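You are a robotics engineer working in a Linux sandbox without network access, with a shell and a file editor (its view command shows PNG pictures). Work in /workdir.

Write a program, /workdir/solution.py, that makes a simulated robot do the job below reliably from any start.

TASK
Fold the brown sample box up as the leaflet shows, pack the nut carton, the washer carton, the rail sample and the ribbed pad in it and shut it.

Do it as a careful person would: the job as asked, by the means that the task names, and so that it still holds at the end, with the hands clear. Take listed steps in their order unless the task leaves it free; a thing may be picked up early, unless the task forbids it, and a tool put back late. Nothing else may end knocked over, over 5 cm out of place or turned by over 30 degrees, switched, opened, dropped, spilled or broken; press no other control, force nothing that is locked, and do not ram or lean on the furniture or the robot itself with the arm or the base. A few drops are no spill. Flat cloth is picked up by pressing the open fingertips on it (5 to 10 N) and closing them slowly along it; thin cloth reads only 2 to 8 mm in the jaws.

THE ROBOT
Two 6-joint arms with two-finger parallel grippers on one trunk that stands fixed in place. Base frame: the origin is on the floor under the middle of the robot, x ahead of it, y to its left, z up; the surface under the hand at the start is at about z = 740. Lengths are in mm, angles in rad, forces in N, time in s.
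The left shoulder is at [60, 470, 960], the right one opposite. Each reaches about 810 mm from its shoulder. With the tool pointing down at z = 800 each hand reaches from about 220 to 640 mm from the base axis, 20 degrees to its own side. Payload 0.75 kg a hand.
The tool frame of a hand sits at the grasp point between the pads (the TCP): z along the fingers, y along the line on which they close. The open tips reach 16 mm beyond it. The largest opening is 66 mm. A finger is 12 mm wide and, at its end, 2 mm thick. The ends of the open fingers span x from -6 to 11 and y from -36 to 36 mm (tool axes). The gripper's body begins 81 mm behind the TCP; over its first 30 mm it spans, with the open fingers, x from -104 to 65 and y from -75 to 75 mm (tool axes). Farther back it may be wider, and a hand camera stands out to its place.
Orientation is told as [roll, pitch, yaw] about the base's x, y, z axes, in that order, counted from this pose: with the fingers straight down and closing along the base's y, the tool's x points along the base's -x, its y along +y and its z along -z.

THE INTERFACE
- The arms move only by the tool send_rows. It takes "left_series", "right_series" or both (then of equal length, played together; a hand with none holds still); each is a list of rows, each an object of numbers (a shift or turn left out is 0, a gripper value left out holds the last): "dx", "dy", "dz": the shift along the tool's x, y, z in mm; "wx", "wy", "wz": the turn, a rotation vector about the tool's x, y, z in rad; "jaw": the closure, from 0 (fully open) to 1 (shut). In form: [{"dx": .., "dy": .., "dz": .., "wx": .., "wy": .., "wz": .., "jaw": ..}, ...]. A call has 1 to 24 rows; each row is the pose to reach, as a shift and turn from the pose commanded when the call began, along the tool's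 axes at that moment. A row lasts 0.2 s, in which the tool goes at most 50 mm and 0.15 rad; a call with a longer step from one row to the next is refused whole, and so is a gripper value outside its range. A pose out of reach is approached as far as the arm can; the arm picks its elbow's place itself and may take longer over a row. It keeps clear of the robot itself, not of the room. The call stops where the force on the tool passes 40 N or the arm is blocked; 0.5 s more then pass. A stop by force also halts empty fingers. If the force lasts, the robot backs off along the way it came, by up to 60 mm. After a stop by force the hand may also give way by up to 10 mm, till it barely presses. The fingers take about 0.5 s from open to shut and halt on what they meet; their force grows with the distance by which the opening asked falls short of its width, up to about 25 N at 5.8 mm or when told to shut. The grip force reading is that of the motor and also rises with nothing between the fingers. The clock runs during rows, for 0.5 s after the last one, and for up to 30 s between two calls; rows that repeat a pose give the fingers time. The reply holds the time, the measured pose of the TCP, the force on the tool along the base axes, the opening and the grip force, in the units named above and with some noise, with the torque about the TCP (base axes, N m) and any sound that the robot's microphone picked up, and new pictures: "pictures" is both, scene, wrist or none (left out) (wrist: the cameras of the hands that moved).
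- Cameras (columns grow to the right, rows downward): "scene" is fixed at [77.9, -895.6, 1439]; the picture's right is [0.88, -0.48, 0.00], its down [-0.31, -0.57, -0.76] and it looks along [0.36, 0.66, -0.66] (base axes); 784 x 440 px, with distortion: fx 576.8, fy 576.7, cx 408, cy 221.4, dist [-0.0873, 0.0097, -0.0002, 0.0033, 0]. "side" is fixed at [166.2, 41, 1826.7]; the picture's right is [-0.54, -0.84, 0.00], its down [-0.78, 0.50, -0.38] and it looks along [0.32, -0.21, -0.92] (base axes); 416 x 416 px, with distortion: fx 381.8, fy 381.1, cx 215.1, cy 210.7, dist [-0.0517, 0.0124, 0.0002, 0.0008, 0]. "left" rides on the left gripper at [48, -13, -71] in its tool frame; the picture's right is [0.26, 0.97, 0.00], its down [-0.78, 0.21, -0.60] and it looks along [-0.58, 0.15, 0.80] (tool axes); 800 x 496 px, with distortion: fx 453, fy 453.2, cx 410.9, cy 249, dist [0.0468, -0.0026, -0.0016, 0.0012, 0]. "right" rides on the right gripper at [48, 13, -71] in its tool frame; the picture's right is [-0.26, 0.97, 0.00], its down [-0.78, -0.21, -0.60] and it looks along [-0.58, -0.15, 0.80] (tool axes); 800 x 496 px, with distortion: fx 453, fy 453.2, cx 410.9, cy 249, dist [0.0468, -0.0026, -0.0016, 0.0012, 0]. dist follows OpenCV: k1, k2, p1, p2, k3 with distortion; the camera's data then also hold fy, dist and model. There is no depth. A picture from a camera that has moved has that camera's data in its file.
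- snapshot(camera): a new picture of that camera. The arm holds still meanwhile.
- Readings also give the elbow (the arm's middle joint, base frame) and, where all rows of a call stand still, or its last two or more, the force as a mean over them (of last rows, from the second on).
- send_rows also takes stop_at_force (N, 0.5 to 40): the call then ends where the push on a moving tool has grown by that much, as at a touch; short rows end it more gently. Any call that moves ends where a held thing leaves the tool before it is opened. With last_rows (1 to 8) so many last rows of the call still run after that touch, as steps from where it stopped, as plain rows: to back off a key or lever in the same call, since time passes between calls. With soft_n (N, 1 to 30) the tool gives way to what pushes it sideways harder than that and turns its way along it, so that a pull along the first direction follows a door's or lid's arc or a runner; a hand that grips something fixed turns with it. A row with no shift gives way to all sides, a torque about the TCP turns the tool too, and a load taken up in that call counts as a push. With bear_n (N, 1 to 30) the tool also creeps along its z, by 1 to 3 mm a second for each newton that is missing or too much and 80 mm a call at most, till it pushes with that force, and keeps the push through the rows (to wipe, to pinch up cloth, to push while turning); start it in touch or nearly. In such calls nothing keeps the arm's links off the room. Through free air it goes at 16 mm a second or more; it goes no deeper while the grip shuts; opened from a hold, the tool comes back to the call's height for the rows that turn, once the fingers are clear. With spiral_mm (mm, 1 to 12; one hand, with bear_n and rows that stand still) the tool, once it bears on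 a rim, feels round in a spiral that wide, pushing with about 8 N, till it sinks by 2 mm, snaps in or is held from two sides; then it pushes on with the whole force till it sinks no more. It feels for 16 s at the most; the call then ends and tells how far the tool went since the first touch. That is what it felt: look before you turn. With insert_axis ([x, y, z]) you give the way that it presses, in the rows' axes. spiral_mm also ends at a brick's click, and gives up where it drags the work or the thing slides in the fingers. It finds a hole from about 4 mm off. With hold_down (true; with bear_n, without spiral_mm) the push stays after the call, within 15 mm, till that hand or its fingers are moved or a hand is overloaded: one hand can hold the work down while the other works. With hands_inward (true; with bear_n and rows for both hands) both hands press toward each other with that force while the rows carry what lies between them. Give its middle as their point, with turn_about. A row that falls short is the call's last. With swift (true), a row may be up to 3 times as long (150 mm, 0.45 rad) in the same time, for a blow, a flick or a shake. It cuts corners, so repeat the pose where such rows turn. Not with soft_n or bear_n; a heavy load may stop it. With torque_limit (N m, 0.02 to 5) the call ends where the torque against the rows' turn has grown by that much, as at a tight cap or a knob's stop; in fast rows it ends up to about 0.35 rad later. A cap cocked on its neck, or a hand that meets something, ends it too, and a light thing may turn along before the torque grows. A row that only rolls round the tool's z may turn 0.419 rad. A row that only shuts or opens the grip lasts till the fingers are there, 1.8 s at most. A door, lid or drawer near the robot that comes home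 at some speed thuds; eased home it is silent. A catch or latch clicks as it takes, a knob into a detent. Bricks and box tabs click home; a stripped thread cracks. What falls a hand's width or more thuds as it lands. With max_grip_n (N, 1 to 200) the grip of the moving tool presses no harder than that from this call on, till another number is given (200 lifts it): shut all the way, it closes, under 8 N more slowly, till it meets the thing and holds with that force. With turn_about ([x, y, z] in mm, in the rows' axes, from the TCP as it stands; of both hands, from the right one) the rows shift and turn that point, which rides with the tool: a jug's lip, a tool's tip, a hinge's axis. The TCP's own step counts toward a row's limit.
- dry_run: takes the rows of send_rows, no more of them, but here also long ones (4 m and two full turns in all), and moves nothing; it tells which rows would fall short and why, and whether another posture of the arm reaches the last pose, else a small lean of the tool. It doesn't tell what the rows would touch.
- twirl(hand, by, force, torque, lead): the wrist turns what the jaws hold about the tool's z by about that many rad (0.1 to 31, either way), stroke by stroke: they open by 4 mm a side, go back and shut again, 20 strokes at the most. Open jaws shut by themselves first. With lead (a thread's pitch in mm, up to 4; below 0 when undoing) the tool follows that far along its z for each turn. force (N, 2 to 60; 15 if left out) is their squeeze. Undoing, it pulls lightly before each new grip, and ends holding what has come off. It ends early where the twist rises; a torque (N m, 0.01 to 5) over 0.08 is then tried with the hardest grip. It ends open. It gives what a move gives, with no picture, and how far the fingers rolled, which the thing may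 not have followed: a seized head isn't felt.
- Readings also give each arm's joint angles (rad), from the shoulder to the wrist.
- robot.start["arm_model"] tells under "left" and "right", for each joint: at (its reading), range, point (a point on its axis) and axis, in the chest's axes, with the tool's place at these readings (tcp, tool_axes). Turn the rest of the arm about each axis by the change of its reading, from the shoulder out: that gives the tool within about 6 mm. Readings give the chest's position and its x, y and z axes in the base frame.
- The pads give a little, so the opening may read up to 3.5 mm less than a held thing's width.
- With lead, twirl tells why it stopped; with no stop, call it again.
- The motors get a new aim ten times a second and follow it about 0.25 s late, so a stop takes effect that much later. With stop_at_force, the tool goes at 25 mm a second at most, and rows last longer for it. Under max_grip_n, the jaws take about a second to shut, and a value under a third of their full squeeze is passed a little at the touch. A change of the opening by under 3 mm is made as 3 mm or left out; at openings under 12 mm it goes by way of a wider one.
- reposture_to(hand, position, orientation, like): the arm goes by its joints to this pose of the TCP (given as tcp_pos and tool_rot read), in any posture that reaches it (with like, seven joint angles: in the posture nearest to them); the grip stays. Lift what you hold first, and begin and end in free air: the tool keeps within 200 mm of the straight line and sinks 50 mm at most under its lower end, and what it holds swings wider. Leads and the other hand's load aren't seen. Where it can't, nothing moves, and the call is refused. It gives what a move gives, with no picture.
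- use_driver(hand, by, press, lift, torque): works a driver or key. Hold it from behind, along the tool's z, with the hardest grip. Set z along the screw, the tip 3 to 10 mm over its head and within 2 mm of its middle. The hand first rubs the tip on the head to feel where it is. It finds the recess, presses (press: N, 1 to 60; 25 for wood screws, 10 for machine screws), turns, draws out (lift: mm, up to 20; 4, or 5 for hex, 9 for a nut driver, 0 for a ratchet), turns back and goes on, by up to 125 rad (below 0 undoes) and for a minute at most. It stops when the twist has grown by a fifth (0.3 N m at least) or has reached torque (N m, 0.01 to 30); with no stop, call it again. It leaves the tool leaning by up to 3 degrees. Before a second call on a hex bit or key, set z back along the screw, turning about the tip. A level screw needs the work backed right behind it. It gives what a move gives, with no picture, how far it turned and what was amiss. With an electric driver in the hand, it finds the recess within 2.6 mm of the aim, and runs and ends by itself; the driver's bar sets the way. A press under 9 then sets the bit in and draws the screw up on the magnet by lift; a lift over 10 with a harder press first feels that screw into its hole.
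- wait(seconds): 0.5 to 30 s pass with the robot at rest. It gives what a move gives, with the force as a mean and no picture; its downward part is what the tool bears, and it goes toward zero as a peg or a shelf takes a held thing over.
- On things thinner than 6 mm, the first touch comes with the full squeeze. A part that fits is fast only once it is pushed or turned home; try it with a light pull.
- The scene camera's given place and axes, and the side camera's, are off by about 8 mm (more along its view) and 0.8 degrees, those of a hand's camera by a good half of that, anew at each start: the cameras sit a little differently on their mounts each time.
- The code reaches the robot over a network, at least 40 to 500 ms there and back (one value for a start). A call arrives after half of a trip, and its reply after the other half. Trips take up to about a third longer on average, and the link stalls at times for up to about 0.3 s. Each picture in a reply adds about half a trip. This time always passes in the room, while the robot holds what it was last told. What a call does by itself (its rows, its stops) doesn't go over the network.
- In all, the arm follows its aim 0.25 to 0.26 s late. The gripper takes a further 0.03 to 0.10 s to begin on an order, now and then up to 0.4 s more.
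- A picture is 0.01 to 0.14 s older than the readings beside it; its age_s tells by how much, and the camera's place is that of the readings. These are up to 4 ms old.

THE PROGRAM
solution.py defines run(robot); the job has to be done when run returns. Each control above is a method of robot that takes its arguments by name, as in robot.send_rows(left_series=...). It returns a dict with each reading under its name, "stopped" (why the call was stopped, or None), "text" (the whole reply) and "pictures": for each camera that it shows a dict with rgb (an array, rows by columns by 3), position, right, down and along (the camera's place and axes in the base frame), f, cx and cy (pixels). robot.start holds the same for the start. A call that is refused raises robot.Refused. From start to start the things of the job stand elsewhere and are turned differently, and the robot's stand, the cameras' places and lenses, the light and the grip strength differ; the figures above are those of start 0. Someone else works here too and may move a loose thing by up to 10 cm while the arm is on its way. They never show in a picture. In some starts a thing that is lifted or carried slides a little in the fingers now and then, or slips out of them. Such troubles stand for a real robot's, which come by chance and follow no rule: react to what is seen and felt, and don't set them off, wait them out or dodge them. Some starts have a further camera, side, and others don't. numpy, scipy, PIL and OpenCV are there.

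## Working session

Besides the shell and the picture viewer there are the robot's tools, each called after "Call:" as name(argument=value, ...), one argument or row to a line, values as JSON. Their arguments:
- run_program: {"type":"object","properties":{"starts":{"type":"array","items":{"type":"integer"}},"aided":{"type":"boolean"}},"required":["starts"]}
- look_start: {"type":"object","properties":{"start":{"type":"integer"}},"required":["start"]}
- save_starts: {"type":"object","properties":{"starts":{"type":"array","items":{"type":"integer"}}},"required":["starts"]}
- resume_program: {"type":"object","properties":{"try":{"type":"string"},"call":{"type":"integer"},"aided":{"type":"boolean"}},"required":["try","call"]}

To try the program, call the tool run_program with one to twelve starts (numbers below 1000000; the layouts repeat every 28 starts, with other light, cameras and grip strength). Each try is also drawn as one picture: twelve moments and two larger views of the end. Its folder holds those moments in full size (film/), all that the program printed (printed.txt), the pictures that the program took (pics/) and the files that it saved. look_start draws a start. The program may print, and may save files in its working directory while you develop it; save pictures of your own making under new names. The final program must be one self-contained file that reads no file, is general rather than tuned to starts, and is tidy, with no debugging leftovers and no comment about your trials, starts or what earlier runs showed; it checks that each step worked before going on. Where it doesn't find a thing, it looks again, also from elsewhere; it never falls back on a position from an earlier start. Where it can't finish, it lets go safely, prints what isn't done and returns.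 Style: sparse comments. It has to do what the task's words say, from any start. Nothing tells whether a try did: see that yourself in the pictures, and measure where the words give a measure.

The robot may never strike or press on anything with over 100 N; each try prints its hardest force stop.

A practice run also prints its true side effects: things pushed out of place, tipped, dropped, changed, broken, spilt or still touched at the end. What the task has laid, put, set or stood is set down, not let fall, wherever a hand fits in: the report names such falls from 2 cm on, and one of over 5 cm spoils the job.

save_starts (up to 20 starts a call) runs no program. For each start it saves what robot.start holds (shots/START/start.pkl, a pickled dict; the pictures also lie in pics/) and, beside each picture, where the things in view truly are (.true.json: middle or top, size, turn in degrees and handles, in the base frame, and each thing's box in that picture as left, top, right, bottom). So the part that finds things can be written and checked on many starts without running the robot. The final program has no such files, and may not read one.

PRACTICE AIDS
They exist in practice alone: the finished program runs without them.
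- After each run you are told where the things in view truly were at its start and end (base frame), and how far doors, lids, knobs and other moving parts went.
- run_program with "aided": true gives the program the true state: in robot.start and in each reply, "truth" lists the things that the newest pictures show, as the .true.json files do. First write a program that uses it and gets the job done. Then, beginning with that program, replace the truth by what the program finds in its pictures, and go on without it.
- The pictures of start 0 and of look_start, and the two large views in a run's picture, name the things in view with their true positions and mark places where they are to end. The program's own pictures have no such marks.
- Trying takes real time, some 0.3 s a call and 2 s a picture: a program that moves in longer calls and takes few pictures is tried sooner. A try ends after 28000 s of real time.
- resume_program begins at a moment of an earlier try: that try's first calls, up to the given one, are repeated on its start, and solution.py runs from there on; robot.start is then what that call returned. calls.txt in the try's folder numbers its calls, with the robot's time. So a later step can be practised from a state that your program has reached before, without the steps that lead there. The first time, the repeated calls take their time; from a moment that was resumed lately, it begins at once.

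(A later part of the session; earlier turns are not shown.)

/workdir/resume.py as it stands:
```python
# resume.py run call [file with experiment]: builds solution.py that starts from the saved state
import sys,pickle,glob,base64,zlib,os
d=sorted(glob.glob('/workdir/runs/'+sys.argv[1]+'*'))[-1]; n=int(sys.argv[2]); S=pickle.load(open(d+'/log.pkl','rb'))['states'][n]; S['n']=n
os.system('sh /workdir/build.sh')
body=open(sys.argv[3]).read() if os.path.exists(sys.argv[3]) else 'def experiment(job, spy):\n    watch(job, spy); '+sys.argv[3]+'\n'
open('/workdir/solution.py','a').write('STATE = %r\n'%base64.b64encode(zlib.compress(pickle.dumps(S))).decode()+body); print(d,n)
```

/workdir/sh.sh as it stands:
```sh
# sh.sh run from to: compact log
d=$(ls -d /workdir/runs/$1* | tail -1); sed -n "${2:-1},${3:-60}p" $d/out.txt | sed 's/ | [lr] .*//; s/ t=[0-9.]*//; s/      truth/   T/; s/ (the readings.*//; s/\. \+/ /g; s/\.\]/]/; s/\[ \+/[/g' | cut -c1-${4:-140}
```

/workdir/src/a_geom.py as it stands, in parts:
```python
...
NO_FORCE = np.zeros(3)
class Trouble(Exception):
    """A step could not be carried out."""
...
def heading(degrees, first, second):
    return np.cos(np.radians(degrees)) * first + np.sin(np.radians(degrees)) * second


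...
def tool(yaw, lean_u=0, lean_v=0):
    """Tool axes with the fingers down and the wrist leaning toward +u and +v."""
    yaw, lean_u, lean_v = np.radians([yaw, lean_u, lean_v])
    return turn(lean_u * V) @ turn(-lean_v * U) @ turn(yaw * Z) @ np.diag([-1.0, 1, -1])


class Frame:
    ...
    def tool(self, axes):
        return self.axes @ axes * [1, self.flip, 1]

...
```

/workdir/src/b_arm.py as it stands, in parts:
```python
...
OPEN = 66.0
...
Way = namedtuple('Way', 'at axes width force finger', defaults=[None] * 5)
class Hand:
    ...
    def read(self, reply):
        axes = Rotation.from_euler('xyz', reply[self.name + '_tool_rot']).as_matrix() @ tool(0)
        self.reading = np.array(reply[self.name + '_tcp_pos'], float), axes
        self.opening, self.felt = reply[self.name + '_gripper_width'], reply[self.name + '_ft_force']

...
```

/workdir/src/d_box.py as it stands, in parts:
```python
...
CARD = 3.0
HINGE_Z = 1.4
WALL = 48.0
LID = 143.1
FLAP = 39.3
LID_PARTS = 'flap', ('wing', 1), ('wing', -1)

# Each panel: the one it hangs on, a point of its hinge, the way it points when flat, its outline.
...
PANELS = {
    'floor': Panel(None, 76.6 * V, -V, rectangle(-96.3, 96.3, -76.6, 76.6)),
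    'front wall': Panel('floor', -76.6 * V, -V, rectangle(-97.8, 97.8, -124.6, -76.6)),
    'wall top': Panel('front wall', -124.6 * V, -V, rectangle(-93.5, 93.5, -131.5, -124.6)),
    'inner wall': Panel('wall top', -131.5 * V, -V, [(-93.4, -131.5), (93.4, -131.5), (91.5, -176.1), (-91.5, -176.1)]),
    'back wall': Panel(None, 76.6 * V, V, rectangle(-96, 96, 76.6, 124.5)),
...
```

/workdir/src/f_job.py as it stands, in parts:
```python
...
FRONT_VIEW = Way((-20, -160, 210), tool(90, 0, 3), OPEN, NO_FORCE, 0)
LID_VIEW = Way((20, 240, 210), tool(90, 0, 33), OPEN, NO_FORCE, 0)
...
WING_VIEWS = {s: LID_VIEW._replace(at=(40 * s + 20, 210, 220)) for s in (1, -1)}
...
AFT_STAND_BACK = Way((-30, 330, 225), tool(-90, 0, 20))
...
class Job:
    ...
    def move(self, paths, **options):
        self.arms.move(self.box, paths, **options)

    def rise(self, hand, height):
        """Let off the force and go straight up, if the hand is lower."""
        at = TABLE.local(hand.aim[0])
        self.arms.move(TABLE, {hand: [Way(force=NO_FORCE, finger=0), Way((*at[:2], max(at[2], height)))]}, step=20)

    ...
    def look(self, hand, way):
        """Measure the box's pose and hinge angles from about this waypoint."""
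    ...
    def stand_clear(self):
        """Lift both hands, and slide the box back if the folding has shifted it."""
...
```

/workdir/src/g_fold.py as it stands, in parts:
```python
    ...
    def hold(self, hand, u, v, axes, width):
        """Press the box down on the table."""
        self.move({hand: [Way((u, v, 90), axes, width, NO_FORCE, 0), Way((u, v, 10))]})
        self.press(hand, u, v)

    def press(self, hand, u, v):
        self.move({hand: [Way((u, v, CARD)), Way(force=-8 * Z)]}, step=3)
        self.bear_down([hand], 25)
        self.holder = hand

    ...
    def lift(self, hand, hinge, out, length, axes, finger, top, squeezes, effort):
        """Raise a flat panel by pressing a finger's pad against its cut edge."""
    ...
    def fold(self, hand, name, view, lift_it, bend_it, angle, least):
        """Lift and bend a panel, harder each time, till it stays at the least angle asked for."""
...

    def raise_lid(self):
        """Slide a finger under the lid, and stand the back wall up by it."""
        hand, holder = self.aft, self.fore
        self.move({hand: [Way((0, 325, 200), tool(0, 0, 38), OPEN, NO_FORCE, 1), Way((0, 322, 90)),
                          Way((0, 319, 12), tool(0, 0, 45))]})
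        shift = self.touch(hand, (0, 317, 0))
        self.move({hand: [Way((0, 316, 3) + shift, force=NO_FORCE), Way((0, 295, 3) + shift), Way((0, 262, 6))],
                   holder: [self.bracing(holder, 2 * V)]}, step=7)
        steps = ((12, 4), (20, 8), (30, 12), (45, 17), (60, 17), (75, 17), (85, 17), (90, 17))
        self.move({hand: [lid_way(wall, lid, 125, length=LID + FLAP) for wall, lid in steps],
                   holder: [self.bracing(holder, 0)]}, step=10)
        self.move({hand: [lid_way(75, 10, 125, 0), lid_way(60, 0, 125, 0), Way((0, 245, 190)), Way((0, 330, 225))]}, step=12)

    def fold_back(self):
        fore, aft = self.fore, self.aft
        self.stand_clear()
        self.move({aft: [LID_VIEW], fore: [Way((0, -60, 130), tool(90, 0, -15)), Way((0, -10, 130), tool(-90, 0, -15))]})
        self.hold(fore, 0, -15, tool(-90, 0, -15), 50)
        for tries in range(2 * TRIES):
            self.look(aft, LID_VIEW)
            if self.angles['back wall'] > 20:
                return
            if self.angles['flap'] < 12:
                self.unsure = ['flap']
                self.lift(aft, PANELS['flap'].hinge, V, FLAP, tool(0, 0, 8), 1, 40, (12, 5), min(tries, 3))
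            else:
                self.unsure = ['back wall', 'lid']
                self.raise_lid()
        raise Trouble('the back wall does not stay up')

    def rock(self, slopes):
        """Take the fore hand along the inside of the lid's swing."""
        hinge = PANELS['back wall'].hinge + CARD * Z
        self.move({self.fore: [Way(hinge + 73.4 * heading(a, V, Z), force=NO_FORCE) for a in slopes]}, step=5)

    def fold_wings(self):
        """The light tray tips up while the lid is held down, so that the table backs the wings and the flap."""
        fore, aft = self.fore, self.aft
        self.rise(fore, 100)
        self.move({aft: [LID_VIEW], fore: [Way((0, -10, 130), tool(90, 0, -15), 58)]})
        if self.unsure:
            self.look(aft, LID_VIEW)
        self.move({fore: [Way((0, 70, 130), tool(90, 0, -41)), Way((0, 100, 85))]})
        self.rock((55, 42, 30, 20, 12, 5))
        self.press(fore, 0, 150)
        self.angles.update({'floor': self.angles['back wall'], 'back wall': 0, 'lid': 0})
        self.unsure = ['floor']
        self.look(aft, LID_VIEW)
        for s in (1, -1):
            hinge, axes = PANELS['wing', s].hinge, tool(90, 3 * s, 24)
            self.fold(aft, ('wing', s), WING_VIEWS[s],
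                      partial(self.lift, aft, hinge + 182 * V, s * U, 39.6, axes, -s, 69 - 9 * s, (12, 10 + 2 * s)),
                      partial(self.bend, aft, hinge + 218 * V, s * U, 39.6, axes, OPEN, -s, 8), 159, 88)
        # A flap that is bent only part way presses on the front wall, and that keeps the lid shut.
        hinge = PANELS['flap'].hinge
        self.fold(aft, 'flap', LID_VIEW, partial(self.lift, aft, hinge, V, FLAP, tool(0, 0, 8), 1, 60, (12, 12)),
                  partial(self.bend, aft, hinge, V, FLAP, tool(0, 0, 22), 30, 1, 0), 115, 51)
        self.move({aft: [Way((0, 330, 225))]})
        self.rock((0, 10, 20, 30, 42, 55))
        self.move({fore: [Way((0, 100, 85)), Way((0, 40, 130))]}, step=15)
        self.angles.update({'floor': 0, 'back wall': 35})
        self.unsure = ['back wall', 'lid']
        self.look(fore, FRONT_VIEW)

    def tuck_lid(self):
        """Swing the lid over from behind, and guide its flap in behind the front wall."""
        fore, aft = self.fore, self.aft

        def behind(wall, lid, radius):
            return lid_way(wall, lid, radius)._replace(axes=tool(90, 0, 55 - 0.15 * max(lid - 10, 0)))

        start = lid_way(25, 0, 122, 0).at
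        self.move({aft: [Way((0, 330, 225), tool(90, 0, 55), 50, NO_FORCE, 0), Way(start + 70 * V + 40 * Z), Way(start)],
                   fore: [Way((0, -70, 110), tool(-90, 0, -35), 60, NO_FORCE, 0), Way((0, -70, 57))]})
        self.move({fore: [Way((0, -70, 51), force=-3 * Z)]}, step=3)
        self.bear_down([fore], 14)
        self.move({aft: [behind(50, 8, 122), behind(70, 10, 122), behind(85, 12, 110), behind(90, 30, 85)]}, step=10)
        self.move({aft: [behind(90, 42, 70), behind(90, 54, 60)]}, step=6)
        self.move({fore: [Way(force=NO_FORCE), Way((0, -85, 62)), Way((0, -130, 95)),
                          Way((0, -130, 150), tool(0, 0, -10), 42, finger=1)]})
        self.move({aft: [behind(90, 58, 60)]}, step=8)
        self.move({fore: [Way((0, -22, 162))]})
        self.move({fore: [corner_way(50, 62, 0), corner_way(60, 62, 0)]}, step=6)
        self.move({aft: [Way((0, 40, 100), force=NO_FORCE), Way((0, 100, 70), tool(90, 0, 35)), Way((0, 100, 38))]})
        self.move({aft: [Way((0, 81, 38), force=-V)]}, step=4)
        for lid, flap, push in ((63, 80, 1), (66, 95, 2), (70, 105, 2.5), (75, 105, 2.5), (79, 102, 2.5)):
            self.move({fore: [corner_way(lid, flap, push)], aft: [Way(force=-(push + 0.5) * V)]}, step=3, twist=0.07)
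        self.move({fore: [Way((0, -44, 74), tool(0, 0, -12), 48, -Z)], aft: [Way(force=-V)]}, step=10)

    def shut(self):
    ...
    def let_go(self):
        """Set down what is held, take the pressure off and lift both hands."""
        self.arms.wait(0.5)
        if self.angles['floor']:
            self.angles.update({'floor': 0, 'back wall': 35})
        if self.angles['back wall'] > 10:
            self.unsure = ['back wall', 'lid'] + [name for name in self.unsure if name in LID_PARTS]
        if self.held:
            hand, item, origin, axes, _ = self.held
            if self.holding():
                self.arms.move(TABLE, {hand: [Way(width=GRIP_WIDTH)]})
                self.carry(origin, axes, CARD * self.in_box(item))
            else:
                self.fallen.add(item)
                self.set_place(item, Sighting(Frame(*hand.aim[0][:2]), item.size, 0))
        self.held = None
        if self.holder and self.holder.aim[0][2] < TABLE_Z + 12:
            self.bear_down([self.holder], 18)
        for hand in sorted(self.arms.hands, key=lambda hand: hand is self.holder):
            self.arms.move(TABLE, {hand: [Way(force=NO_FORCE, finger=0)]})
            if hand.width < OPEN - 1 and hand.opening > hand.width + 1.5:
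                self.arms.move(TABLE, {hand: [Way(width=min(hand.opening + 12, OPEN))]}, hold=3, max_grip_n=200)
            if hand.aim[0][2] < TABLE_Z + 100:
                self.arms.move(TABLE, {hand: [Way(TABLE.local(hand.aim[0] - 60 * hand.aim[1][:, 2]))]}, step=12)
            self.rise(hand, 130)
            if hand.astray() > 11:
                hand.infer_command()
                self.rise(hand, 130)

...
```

Call:
resume_program(
  try="069_start222",
  call=202,
  aided=true,
)

```text
start 222: the program ran to its end; ended at 1251 s after 333 calls; force stops 0; side effects: none; picture: runs/071_start222/film.png
truly, at the start (base frame, mm): brown sample box middle [415.0, -32.0, 741.0], turned 31.0 degrees; nut carton middle [579.0, 363.0, 749.0], turned -64.0 degrees; brown sample box inside top [414.0, -31.0, 743.0], turned 31.0 degrees; washer carton middle [410.0, 302.0, 749.0], turned -70.0 degrees; rail sample middle [505.0, -317.0, 750.0], turned 157.0 degrees; ribbed pad middle [516.0, -414.0, 749.0], turned 125.0 degrees; brown sample box lid middle [312.0, 135.0, 741.0], turned to -0.0 degrees (shut 90.0, open 0.0); brown sample box back wall middle [362.0, 54.0, 741.0], turned to -0.0 degrees (shut 90.0, open 0.0); brown sample box right lid wing middle [405.0, 195.0, 741.0], turned to 0.0 degrees (shut 90.0, open 0.0); brown sample box lid flap middle [265.0, 213.0, 741.0], turned to 0.0 degrees (shut 90.0, open 0.0); brown sample box left lid wing middle [217.0, 80.0, 741.0], turned to 0.0 degrees (shut 90.0, open 0.0); brown sample box right back ear middle [465.0, 116.0, 741.0], turned to 0.0 degrees (shut 90.0, open 0.0); brown sample box left back ear middle [260.0, -10.0, 741.0], turned to 0.0 degrees (shut 90.0, open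 0.0); brown sample box right side middle [518.0, 31.0, 741.0], turned to 0.0 degrees (shut 90.0, open 0.0); brown sample box left side middle [312.0, -95.0, 741.0], turned to 0.0 degrees (shut 90.0, open 0.0); brown sample box left front ear middle [366.0, -183.0, 741.0], turned to -0.0 degrees (shut 90.0, open 0.0)
truly, at the end (base frame, mm): brown sample box middle [400.0, -46.0, 741.0], turned -12.0 degrees; nut carton middle [579.0, 363.0, 749.0], turned -64.0 degrees; brown sample box inside top [400.0, -44.0, 743.0], turned -12.0 degrees; washer carton middle [410.0, 361.0, 749.0], turned -69.0 degrees; rail sample middle [505.0, -317.0, 750.0], turned 157.0 degrees; ribbed pad middle [516.0, -414.0, 749.0], turned 125.0 degrees; brown sample box wall top middle [385.0, -118.0, 790.0], turned to 81.3 degrees (shut 90.0, open 0.0); brown sample box inner wall middle [386.0, -114.0, 767.0], turned to 97.7 degrees (shut 90.0, open 0.0); brown sample box front wall middle [384.0, -121.0, 766.0], turned to 89.5 degrees (shut 90.0, open 0.0); brown sample box lid flap middle [458.0, 236.0, 742.0], turned to 0.1 degrees (shut 90.0, open 0.0); brown sample box left front ear middle [319.0, -104.0, 766.0], turned to 89.6 degrees (shut 90.0, open 0.0); brown sample box right front ear middle [451.0, -131.0, 766.0], turned to 89.6 degrees (shut 90.0, open 0.0); brown sample box left side middle [305.0, -26.0, 766.0], turned to 89.0 degrees (shut 90.0, open 0.0); brown sample box right side middle [495.0, -65.0, 766.0], turned to 88.8 degrees (shut 90.0, open 0.0); brown sample box lid middle [439.0, 146.0, 742.0], turned to -0.1 degrees (shut 90.0, open 0.0); brown sample box left back ear middle [346.0, 40.0, 766.0], turned to 89.7 degrees (shut 90.0, open 0.0)
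truly, parts that move: brown sample box lid turns from 90 (shut) to 0 (open) degrees: -0 at the start, -0.1 to 6.9 on the way, -0.1 at the end; brown sample box back wall turns from 90 (shut) to 0 (open) degrees: -0 at the start, -0.2 to 0.2 on the way, 0.1 at the end; brown sample box right lid wing turns from 90 (shut) to 0 (open) degrees: 0 at the start, 0 to 0.3 on the way, 0.2 at the end; brown sample box lid flap turns from 90 (shut) to 0 (open) degrees: 0 at the start, -0.2 to 0.2 on the way, 0.1 at the end; brown sample box left lid wing turns from 90 (shut) to 0 (open) degrees: 0 at the start, 0 to 0.3 on the way, 0.3 at the end; brown sample box right back ear turns from 90 (shut) to 0 (open) degrees: 0 at the start, -16.9 to 153.6 on the way, 90.4 at the end; brown sample box left back ear turns from 90 (shut) to 0 (open) degrees: 0 at the start, -24.1 to 152.3 on the way, 89.7 at the end; brown sample box right side turns from 90 (shut) to 0 (open) degrees: 0 at the start, 0 to 142.2 on the way, 88.8 at the end
fold the back wall up: the back wall does not stay up
fold the back wall up: the back wall does not stay up
fold the back wall up: the back wall does not stay up
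fold the back wall up: the back wall does not stay up
Not done fold the back wall up
```

```bash
cd /workdir && python3 - <<'EOF'
p='src/g_fold.py'; s=open(p).read()
old=s[s.index("    def fold_back(self):"):s.index("    def rock(self")]
new='''    def fold_back(self):
        """The flat lid gives no hold, so its rim is first curled up by a finger's thickness."""
        fore, aft = self.fore, self.aft
        self.stand_clear()
        self.move({aft: [LID_VIEW], fore: [Way((0, 0, 130), tool(90, 0, -20), 40)]})
        if self.angles['back wall'] < 20 and self.angles['flap'] < 13:
            self.hold(fore, 0, 150, tool(90, 0, -41), 58)
            self.look(aft, LID_VIEW)
            self.fold(aft, 'flap', LID_VIEW, partial(self.lift_flap, 42, 6), None, 0, 13)
            self.rise(fore, 100)
        self.move({fore: [Way((0, 0, 130), tool(90, 0, -15)), Way((0, -10, 130), tool(-90, 0, -15))]})
        self.hold(fore, 0, -15, tool(-90, 0, -15), 50)
        self.look(aft, LID_VIEW)
        if self.angles['back wall'] < 20:
            self.unsure = ['back wall', 'lid']
            self.raise_lid()
            self.look(aft, LID_VIEW)
        if self.angles['back wall'] < 20:
            raise Trouble('the back wall does not stay up')

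'''
s=s.replace(old,new)
s=s.replace('''    def raise_lid(self):''','''    def lift_flap(self, top, squeeze, effort):
        self.lift(self.aft, PANELS['flap'].hinge, V, FLAP, tool(0, 0, 8), 1, top, (12, squeeze), effort)

    def raise_lid(self):''')
s=s.replace('''        hinge = PANELS['flap'].hinge
        self.fold(aft, 'flap', LID_VIEW, partial(self.lift, aft, hinge, V, FLAP, tool(0, 0, 8), 1, 60, (12, 12)),
                  partial(self.bend, aft, hinge, V, FLAP, tool(0, 0, 22), 30, 1, 0), 115, 51)
''','''        self.fold(aft, 'flap', LID_VIEW, partial(self.lift_flap, 60, 12),
                  partial(self.bend, aft, PANELS['flap'].hinge, V, FLAP, tool(0, 0, 22), 30, 1, 0), 115, 51)
''')
open(p,'w').write(s)
EOF
python3 resume.py 069_start222 202 "steps(job, spy, 5, 7)"
```

```text
/workdir/runs/069_start222 202
```

Call:
resume_program(
  try="069_start222",
  call=202,
  aided=true,
)

```text
start 222: the program ran to its end; ended at 867 s after 174 calls; force stops 0; side effects: none; picture: runs/072_start222/film.png
truly, at the start (base frame, mm): brown sample box middle [415.0, -32.0, 741.0], turned 31.0 degrees; nut carton middle [579.0, 363.0, 749.0], turned -64.0 degrees; brown sample box inside top [414.0, -31.0, 743.0], turned 31.0 degrees; washer carton middle [410.0, 302.0, 749.0], turned -70.0 degrees; rail sample middle [505.0, -317.0, 750.0], turned 157.0 degrees; ribbed pad middle [516.0, -414.0, 749.0], turned 125.0 degrees; brown sample box lid middle [312.0, 135.0, 741.0], turned to -0.0 degrees (shut 90.0, open 0.0); brown sample box back wall middle [362.0, 54.0, 741.0], turned to -0.0 degrees (shut 90.0, open 0.0); brown sample box right lid wing middle [405.0, 195.0, 741.0], turned to 0.0 degrees (shut 90.0, open 0.0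); brown sample box lid flap middle [265.0, 213.0, 741.0], turned to 0.0 degrees (shut 90.0, open 0.0); brown sample box left lid wing middle [217.0, 80.0, 741.0], turned to 0.0 degrees (shut 90.0, open 0.0); brown sample box right back ear middle [465.0, 116.0, 741.0], turned to 0.0 degrees (shut 90.0, open 0.0); brown sample box left back ear middle [260.0, -10.0, 741.0], turned to 0.0 degrees (shut 90.0, open 0.0); brown sample box right side middle [518.0, 31.0, 741.0], turned to 0.0 degrees (shut 90.0, open 0.0); brown sample box left side middle [312.0, -95.0, 741.0], turned to 0.0 degrees (shut 90.0, open 0.0); brown sample box left front ear middle [366.0, -183.0, 741.0], turned to -0.0 degrees (shut 90.0, open 0.0)
truly, at the end (base frame, mm): brown sample box middle [404.0, -48.0, 785.0], turned -6.0 degrees; nut carton middle [579.0, 363.0, 749.0], turned -64.0 degrees; brown sample box inside top [404.0, -46.0, 785.0], turned -6.0 degrees; washer carton middle [410.0, 361.0, 749.0], turned -69.0 degrees; rail sample middle [505.0, -317.0, 750.0], turned 157.0 degrees; ribbed pad middle [516.0, -414.0, 749.0], turned 125.0 degrees; brown sample box lid flap middle [434.0, 214.0, 759.0], turned to 59.5 degrees (shut 90.0, open 0.0); brown sample box wall top middle [400.0, -81.0, 867.0], turned to 80.9 degrees (shut 90.0, open 0.0); brown sample box front wall middle [399.0, -97.0, 849.0], turned to 89.5 degrees (shut 90.0, open 0.0); brown sample box inner wall middle [399.0, -91.0, 846.0], turned to 98.1 degrees (shut 90.0, open 0.0); brown sample box right lid wing middle [514.0, 126.0, 760.0], turned to 97.1 degrees (shut 90.0, open 0.0); brown sample box left lid wing middle [336.0, 146.0, 760.0], turned to 97.9 degrees (shut 90.0, open 0.0); brown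 sample box lid middle [425.0, 133.0, 742.0], turned to 0.0 degrees (shut 90.0, open 0.0); post cap middle [470.0, 495.0, 750.0], turned -90.0 degrees; pipe saddle middle [545.0, 495.0, 755.0], turned -90.0 degrees; brown sample box right side middle [502.0, -46.0, 805.0], turned to 88.8 degrees (shut 90.0, open 0.0)
truly, parts that move: brown sample box lid turns from 90 (shut) to 0 (open) degrees: -0 at the start, -0.2 to 16.3 on the way, 0 at the end; brown sample box back wall turns from 90 (shut) to 0 (open) degrees: -0 at the start, -0.1 to 90.5 on the way, 34.8 at the end; brown sample box right lid wing turns from 90 (shut) to 0 (open) degrees: 0 at the start, 0 to 164 on the way, 97.1 at the end; brown sample box lid flap turns from 90 (shut) to 0 (open) degrees: 0 at the start, 0 to 119.1 on the way, 59.5 at the end; brown sample box left lid wing turns from 90 (shut) to 0 (open) degrees: 0 at the start, 0 to 164.8 on the way, 97.9 at the end; brown sample box right back ear turns from 90 (shut) to 0 (open) degrees: 0 at the start, 0 to 91 on the way, 84.2 at the end; brown sample box left back ear turns from 90 (shut) to 0 (open) degrees: 0 at the start, 0 to 90.3 on the way, 84.2 at the end; brown sample box right side turns from 90 (shut) to 0 (open) degrees: 0 at the start, 0 to 89.3 on the way, 88.8 at the end
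turn the wings and the flap in: the box is not where it was
turn the wings and the flap in: the box is not where it was
turn the wings and the flap in: the box is not where it was
turn the wings and the flap in: the box is not where it was
Not done turn the wings and the flap in
```

```bash
cd /workdir && sh sh.sh 072_start222 1 200 125 | grep -v "^#.*\(rise\|look\|touch\|hold\|press\|bear_down\|lift:\|bend:\)" | sed 's/left/l/g; s/right/r/g; s/back ear/be/g; s/front ear/fe/g; s/back wall/bw/g; s/lid wing/w/g; s/, nut.*//' | head -64
```

```text
   T box [408, -45, 741] -7/0
STEP 5 fold the bw up 202
#205 fold_back:1541 l [20 240 212] lag [-0.3  1 0.8] w65.5
   T box [408, -44, 741] -7/0
   T box [408, -45, 742] -7/0
LOOK 210 [411.4 -46.5] -7.1 
   T lid flap=38
   T lid flap=15
   T box [407, -45, 742] -7/0
LOOK 218 [410.3 -47 ] -7.3 flap=18/15?
   T box [407, -45, 742] -8/0
#221 fold_back:1547 r [0 -10 131] lag [0.3 0.2 0.4] w57.8
   T box [407, -45, 741] -8/0
LOOK 226 [410.2 -47.1] -7.5 
   T box [407, -45, 741] -7/0
#227 raise_lid:1527 l [-0 319 13] lag [-1.1 -3 -0.7] w65.5
   T lid flap=19, lid=4
#229 raise_lid:1530 l [0 262 7] lag [-0.9 -0 -1.3] w65.5
   T lid flap=17, lid=12, bw=64
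   T lid=16, bw=90
#231 raise_lid:1533 l [0 41 170] lag [0.7  2 -1.9] w65.8
   T bw=36, lid=2
#233 raise_lid:1535 l [0 330 226] lag [-0.8 -0.1 -1.6] w65.5
LOOK 235 [410.4 -48.2] -7.2 bw=34/36? lid=4/2?
STEP 6 turn the wings and the flap in 235
#238 fold_wings:1566 l [20 240 212] lag [-0.3  1.2 -3.7] w65.5
#239 fold_wings:1569 r [0 100 88] lag [-0.1 -3 -3.2] w56.5
   T box [408, -35, 779] -7/29, bw=31
#240 rock:1560 r [0 150 12] lag [1.4 -0.9 -1.7] w56.5
   T box [408, -35, 783] -7/33, lid=-0, l be=84, r be=84
   T box [408, -35, 784] -7/34, bw=34
LOOK 244 [409 -50] -7.4 floor=33/0? bw=0/34 be1=92/84
   T box [408, -35, 784] -8/34
   T box [408, -34, 786] -7/35, bw=35
   T box [408, -33, 786] -7/36, r w=61
   T box [408, -34, 786] -7/36, r w=29
LOOK 252 [409.2 -49.2] -7.2 bw=0/36 be1=92/84 wing1=31/29?
   T r w=56
   T r w=159
   T r w=164
   T r w=97
LOOK 259 [409.1 -49.5] -7.1 bw=0/36 be1=92/84 wing1=98/97?
   T box [408, -34, 786] -7/35
   T box [407, -34, 785] -8/35, l w=70
   T box [407, -34, 786] -8/36, l w=34
LOOK 267 [408.5 -50.2] -7.5 bw=0/36 be1=92/84 wing-1=31/34?
   T l w=51
   T l w=163
   T box [407, -33, 787] -8/36, l w=165
   T l w=98
LOOK 274 [408 -50.4] -7.5 bw=0/36 be1=92/84 wing-1=99/98?
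   T box [407, -33, 788] -8/37, bw=37
   T box [407, -33, 787] -8/36, lid flap=80, lid=2
   T box [407, -33, 788] -8/37, lid flap=43, lid=0
LOOK 282 [407.5 -51.6] -7.6 bw=0/37 flap=42/43? be1=92/84
   T lid flap=53
   T lid flap=119
   T lid flap=60
LOOK 288 [407.8 -51.8] -7.6 bw=0/37 flap=59/60? be1=92/84
#289 fold_wings:1583 l [0 330 227] lag [-0.9  0.5 -1.8] w63.5
   T box [405, -37, 786] -7/36
#290 rock:1560 r [0 119 66] lag [0.7  0.2 -0.1] w59.0
   T box [405, -40, 785] -7/35, bw=35
#291 fold_wings:1585 r [-0 40 133] lag [0 -0.4 -0.5] w59.0
```

```bash
cd /workdir && python3 - <<'EOF'
p='src/g_fold.py'; s=open(p).read()
old=s[s.index("    def rock(self"):s.index("    def tuck_lid(self):")]
new='''    def tip_back(self):
        """Press the lid down on the table; the light tray tips up, and the back wall's fold stays as it is."""
        fore, hinge = self.fore, PANELS['back wall'].hinge + CARD * Z
        swing = [Way(hinge + 81 * heading(slope, V, Z)) for slope in (55, 42, 30, 20, 12, 5)]
        if self.angles['floor'] > 15:
            self.move({fore: [Way((0, 158, 170), tool(90, 0, -38)), Way((0, 158, 10))]})
        else:
            self.move({fore: [Way((0, 70, 150), tool(90, 0, -38)), Way((0, 105, 90))]})
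            self.unsure = ['floor', 'back wall', 'lid']
            self.move({fore: swing}, step=5)
        self.press(fore, 0, 158)
        self.angles.update({'floor': 35, 'back wall': 0, 'lid': 0})
        self.unsure = ['floor']
        self.look(self.aft, LID_VIEW)

    def tip_forward(self):
        """Lead the lid up by its flap, which lies loosely between the fingers, till the tray stands again."""
        fore, aft, flap = self.fore, self.aft, self.angles['flap']

        def on_flap(slope, radius, width):
            hinge = PANELS['back wall'].hinge + HINGE_Z * Z + (WALL + LID) * heading(slope, V, Z)
            return Way(hinge + radius * heading(slope + flap, V, Z), tool(0, 0, 90 - slope - flap), width, NO_FORCE, 0)

        self.move({aft: [on_flap(0, 110, 30), on_flap(0, 55, 30)]})
        self.move({aft: [on_flap(0, 24, 30), on_flap(0, 20, 11)]}, step=7)
        self.rise(fore, 170)
        self.angles.update({'floor': 0, 'back wall': 35})
        self.unsure = ['floor', 'back wall', 'lid']
        self.move({fore: [FRONT_VIEW]})
        self.move({aft: [on_flap(slope, 20, 11) for slope in range(5, 41, 5)]}, step=8, twist=0.05)
        self.move({aft: [on_flap(37, 22, 30), on_flap(37, 70, 30), AFT_STAND_BACK._replace(axes=tool(0, 0, 20))]}, step=15)
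        self.look(fore, FRONT_VIEW)
        if self.angles['floor'] > 15:
            raise Trouble('the tray has not come down again')
        self.angles['floor'] = 0

    def fold_wings(self):
        """Turn the wings and the flap in while the table backs the lid."""
        fore, aft = self.fore, self.aft
        self.rise(fore, 170)
        self.move({aft: [LID_VIEW], fore: [Way((0, -10, 190), tool(90, 0, -15), 50)]})
        if self.unsure:
            self.look(aft, LID_VIEW)
        self.tip_back()
        for s in (1, -1):
            hinge, axes = PANELS['wing', s].hinge, tool(90, 3 * s, 24)
            self.fold(aft, ('wing', s), WING_VIEWS[s],
                      partial(self.lift, aft, hinge + 182 * V, s * U, 39.6, axes, -s, 69 - 9 * s, (12, 10 + 2 * s)),
                      partial(self.bend, aft, hinge + 218 * V, s * U, 39.6, axes, OPEN, -s, 8), 159, 88)
        # A flap that is bent only part way presses on the front wall, and that keeps the lid shut.
        self.fold(aft, 'flap', LID_VIEW, partial(self.lift_flap, 60, 12),
                  partial(self.bend, aft, PANELS['flap'].hinge, V, FLAP, tool(0, 0, 22), 30, 1, 0), 115, 51)
        self.tip_forward()

'''
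s=s.replace(old,new)
s=s.replace('''        if self.angles['floor']:
            self.angles.update({'floor': 0, 'back wall': 35})
        if self.angles['back wall'] > 10:
            self.unsure = ['back wall', 'lid'] + [name for name in self.unsure if name in LID_PARTS]
''','''        if self.angles['back wall'] > 10:
            self.unsure = self.unsure or ['back wall', 'lid']
''')
open(p,'w').write(s)
p='src/d_box.py'; s=open(p).read()
s=s.replace("LID_PARTS = 'flap', ('wing', 1), ('wing', -1)\n",""); open(p,'w').write(s)
EOF
cat > cs.sh <<'EOF'
# cs.sh run from to: very compact log
sh sh.sh $1 ${2:-1} ${3:-300} 125 | grep -v "^#.*\(rise\|look\|touch\|hold\|press\|bear_down\|lift:\|bend:\)" | sed 's/left/l/g; s/right/r/g; s/back ear/be/g; s/front ear/fe/g; s/back wall/bw/g; s/lid wing/w/g; s/, nut.*//; s/^   T /T /' | tr '\n' ';' | sed 's/;#/\n#/g; s/;LOOK/\nLOOK/g; s/;STEP/\nSTEP/g; s/;T /; /g' | cut -c1-200; echo
EOF
python3 resume.py 069_start222 202 "steps(job, spy, 5)"
```

```text
/workdir/runs/069_start222 202
```

Call:
resume_program(
  try="069_start222",
  call=202,
  aided=true,
)

```text
start 222: the program ran to its end; ended at 958 s after 208 calls; force stops 0; side effects: none; picture: runs/073_start222/film.png
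truly, at the start (base frame, mm): brown sample box middle [415.0, -32.0, 741.0], turned 31.0 degrees; nut carton middle [579.0, 363.0, 749.0], turned -64.0 degrees; brown sample box inside top [414.0, -31.0, 743.0], turned 31.0 degrees; washer carton middle [410.0, 302.0, 749.0], turned -70.0 degrees; rail sample middle [505.0, -317.0, 750.0], turned 157.0 degrees; ribbed pad middle [516.0, -414.0, 749.0], turned 125.0 degrees; brown sample box lid middle [312.0, 135.0, 741.0], turned to -0.0 degrees (shut 90.0, open 0.0); brown sample box back wall middle [362.0, 54.0, 741.0], turned to -0.0 degrees (shut 90.0, open 0.0); brown sample box right lid wing middle [405.0, 195.0, 741.0], turned to 0.0 degrees (shut 90.0, open 0.0); brown sample box lid flap middle [265.0, 213.0, 741.0], turned to 0.0 degrees (shut 90.0, open 0.0); brown sample box left lid wing middle [217.0, 80.0, 741.0], turned to 0.0 degrees (shut 90.0, open 0.0); brown sample box right back ear middle [465.0, 116.0, 741.0], turned to 0.0 degrees (shut 90.0, open 0.0); brown sample box left back ear middle [260.0, -10.0, 741.0], turned to 0.0 degrees (shut 90.0, open 0.0); brown sample box right side middle [518.0, 31.0, 741.0], turned to 0.0 degrees (shut 90.0, open 0.0); brown sample box left side middle [312.0, -95.0, 741.0], turned to 0.0 degrees (shut 90.0, open 0.0); brown sample box left front ear middle [366.0, -183.0, 741.0], turned to -0.0 degrees (shut 90.0, open 0.0)
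truly, at the end (base frame, mm): brown sample box middle [405.0, -55.0, 741.0], turned -8.0 degrees; nut carton middle [453.0, -45.0, 752.0], turned -96.0 degrees; brown sample box inside top [405.0, -53.0, 743.0], turned -8.0 degrees; washer carton middle [364.0, -17.0, 752.0], turned -97.0 degrees; rail sample middle [408.0, -39.0, 753.0], turned -97.0 degrees; ribbed pad middle [356.0, -88.0, 752.0], turned 172.0 degrees; brown sample box wall top middle [395.0, -128.0, 790.0], turned to 81.1 degrees (shut 90.0, open 0.0); brown sample box front wall middle [394.0, -131.0, 766.0], turned to 89.5 degrees (shut 90.0, open 0.0); brown sample box inner wall middle [395.0, -124.0, 767.0], turned to 97.9 degrees (shut 90.0, open 0.0); brown sample box lid flap middle [396.0, -120.0, 765.0], turned to 86.2 degrees (shut 90.0, open 0.0); brown sample box back wall middle [416.0, 22.0, 766.0], turned to 88.3 degrees (shut 90.0, open 0.0); brown sample box lid middle [406.0, -48.0, 787.0], turned to 93.7 degrees (shut 90.0, open 0.0); brown sample box left back ear middle [346.0, 28.0, 766.0], turned to 89.5 degrees (shut 90.0, open 0.0); brown sample box left lid wing middle [317.0, -38.0, 769.0], turned to 98.2 degrees (shut 90.0, open 0.0); brown sample box left side middle [309.0, -41.0, 766.0], turned to 89.5 degrees (shut 90.0, open 0.0); brown sample box right lid wing middle [494.0, -63.0, 769.0], turned to 98.2 degrees (shut 90.0, open 0.0)
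truly, parts that move: brown sample box lid turns from 90 (shut) to 0 (open) degrees: -0 at the start, -0.2 to 93.7 on the way, 93.7 at the end; brown sample box back wall turns from 90 (shut) to 0 (open) degrees: -0 at the start, -0.1 to 90.5 on the way, 88.3 at the end; brown sample box right lid wing turns from 90 (shut) to 0 (open) degrees: 0 at the start, 0 to 165.7 on the way, 98.2 at the end; brown sample box lid flap turns from 90 (shut) to 0 (open) degrees: 0 at the start, 0 to 119.5 on the way, 86.2 at the end; brown sample box left lid wing turns from 90 (shut) to 0 (open) degrees: 0 at the start, 0 to 165.3 on the way, 98.2 at the end; brown sample box right back ear turns from 90 (shut) to 0 (open) degrees: 0 at the start, 0 to 91.5 on the way, 90.7 at the end; brown sample box left back ear turns from 90 (shut) to 0 (open) degrees: 0 at the start, 0 to 90.3 on the way, 89.5 at the end; brown sample box right side turns from 90 (shut) to 0 (open) degrees: 0 at the start, 0 to 89.5 on the way, 89.5 at the end
done 957.6
```

```bash
cd /workdir && sh cs.sh 073_start222 | sed -n '/^STEP 6/,/^STEP 7/p'
```

```text
STEP 6 turn the wings and the flap in 235; box [407, -47, 741] -7/0
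#238 fold_wings:1596 l [20 240 212] lag [-0 1.2 -4.1] w65.5
#239 tip_back:1563 r [-0 105 93] lag [-1.9 -1.9 -1 ] w50.5; box [408, -36, 779] -7/30, bw=31
#240 tip_back:1565 r [-0 157 13] lag [1.5 -1.2 -2.3] w50.5; box [408, -35, 781] -7/31, lid=0
LOOK 244 [409.9 -47.8] -7.2 floor=31/0? bw=0/31; r w=2; r w=63; r w=29
LOOK 252 [410.1 -47.3] -7.1 bw=0/31 wing1=31/29?; r w=56; r w=159; r w=166; r w=98
LOOK 259 [409.9 -47.2] -7.0 bw=0/31 wing1=96/98?; l w=13; box [407, -35, 781] -7/31
LOOK 267 [409.6 -48.1] -7.1 bw=0/31 wing-1=18/13?; l w=66; l w=85; l w=41
LOOK 276 [409.3 -47.9] -7.2 bw=0/31 wing-1=43/41?; l w=54; l w=163; box [407, -34, 781] -7/31, l w=165; l w=98
LOOK 283 [409.1 -47.9] -7.2 bw=0/31 wing-1=100/98?; box [408, -34, 781] -7/31, lid flap=84; lid flap=44
LOOK 291 [409.3 -48.5] -7.3 bw=0/31 flap=44/44?; lid flap=54; lid flap=120; box [407, -34, 781] -7/31, lid flap=60
LOOK 297 [408.8 -49 ] -7.2 bw=0/31 flap=60/60?
#298 tip_forward:1579 l [-0 295 50] lag [0.1 -3.1  0.1] w29.8; box [407, -35, 781] -7/31
#299 tip_forward:1580 l [0 278 20] lag [-0.6 -0.9 -0.5] w10.8; box [408, -34, 781] -7/31
#301 tip_forward:1584 r [-20 -160 210] lag [2 -0.9  3.7] w66.0; box [406, -47, 741] -8/0, lid flap=58, bw=39
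#302 tip_forward:1585 l [0 220 144] lag [1.8 -0.8 -0.8] w10.8
#303 tip_forward:1586 l [-30 330 226] lag [-0.8  1.3 -1.3] w29.8
LOOK 305 [409 -47.8] -7.6 floor=1/0? bw=36/39? lid=2/2?
STEP 7 pack the nut carton 305
```

```bash
cd /workdir && ls && cp -r src src_bak8 && wc -l src/* && cat build.sh final.sh
```

```text
__pycache__
ang.py
build.sh
cal.pkl
col.py
colstat.py
core.py
cover.py
cs.sh
dbg1.py
dev.py
drift.py
e1.py
ev.sh
exp.py
exp_a.py
exp_b.py
exp_d.py
exp_s.py
fake.py
fake2.py
fakephys.py
final.sh
fitcal.py
fitcal2.py
fitcal3.py
fitfing.py
fitout.py
fk_all.sh
fk_sum.py
fl.py
forces.py
fs.sh
geo0.py
kf2.py
kfit.py
kin.py
lag.py
lag2.py
lag3.py
last.png
last.sh
lay.py
lf.py
lib0.py
lib1.py
lib2.py
lk.sh
log.pkl
mont.py
mv.py
out.sh
out.txt
pics
resume.py
runs
scan1.py
sh.sh
shots
show.py
solution.py
src
src_bak1
src_bak2
src_bak3
src_bak4
src_bak5
src_bak6
src_bak7
start0
t1.py
t10.py
t11.py
t12.py
t13.py
t14.py
t15.py
t16.py
t17.py
t18.py
t19.py
t2.py
t20.py
t21.py
t22.py
t23.py
t24.py
t25.py
t26.py
t27.py
t3.py
t4.py
t5.py
t6.py
t7.py
t8.py
t9.py
util.py
v
vis.py
vis2.py
x1.py
   96 src/a_geom.py
  228 src/b_arm.py
  164 src/c_see.py
  217 src/d_box.py
  150 src/e_items.py
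  490 src/f_job.py
  366 src/g_fold.py
   87 src/z_dev.py
   23 src/zz_exp.py
 1821 total
cat /workdir/src/[a-y]_*.py /workdir/src/z_dev.py /workdir/src/zz_exp.py > /workdir/solution.py; python3 -m py_compile /workdir/solution.py
cat /workdir/src/[a-y]_*.py > /workdir/solution.py; python3 -m py_compile /workdir/solution.py
```

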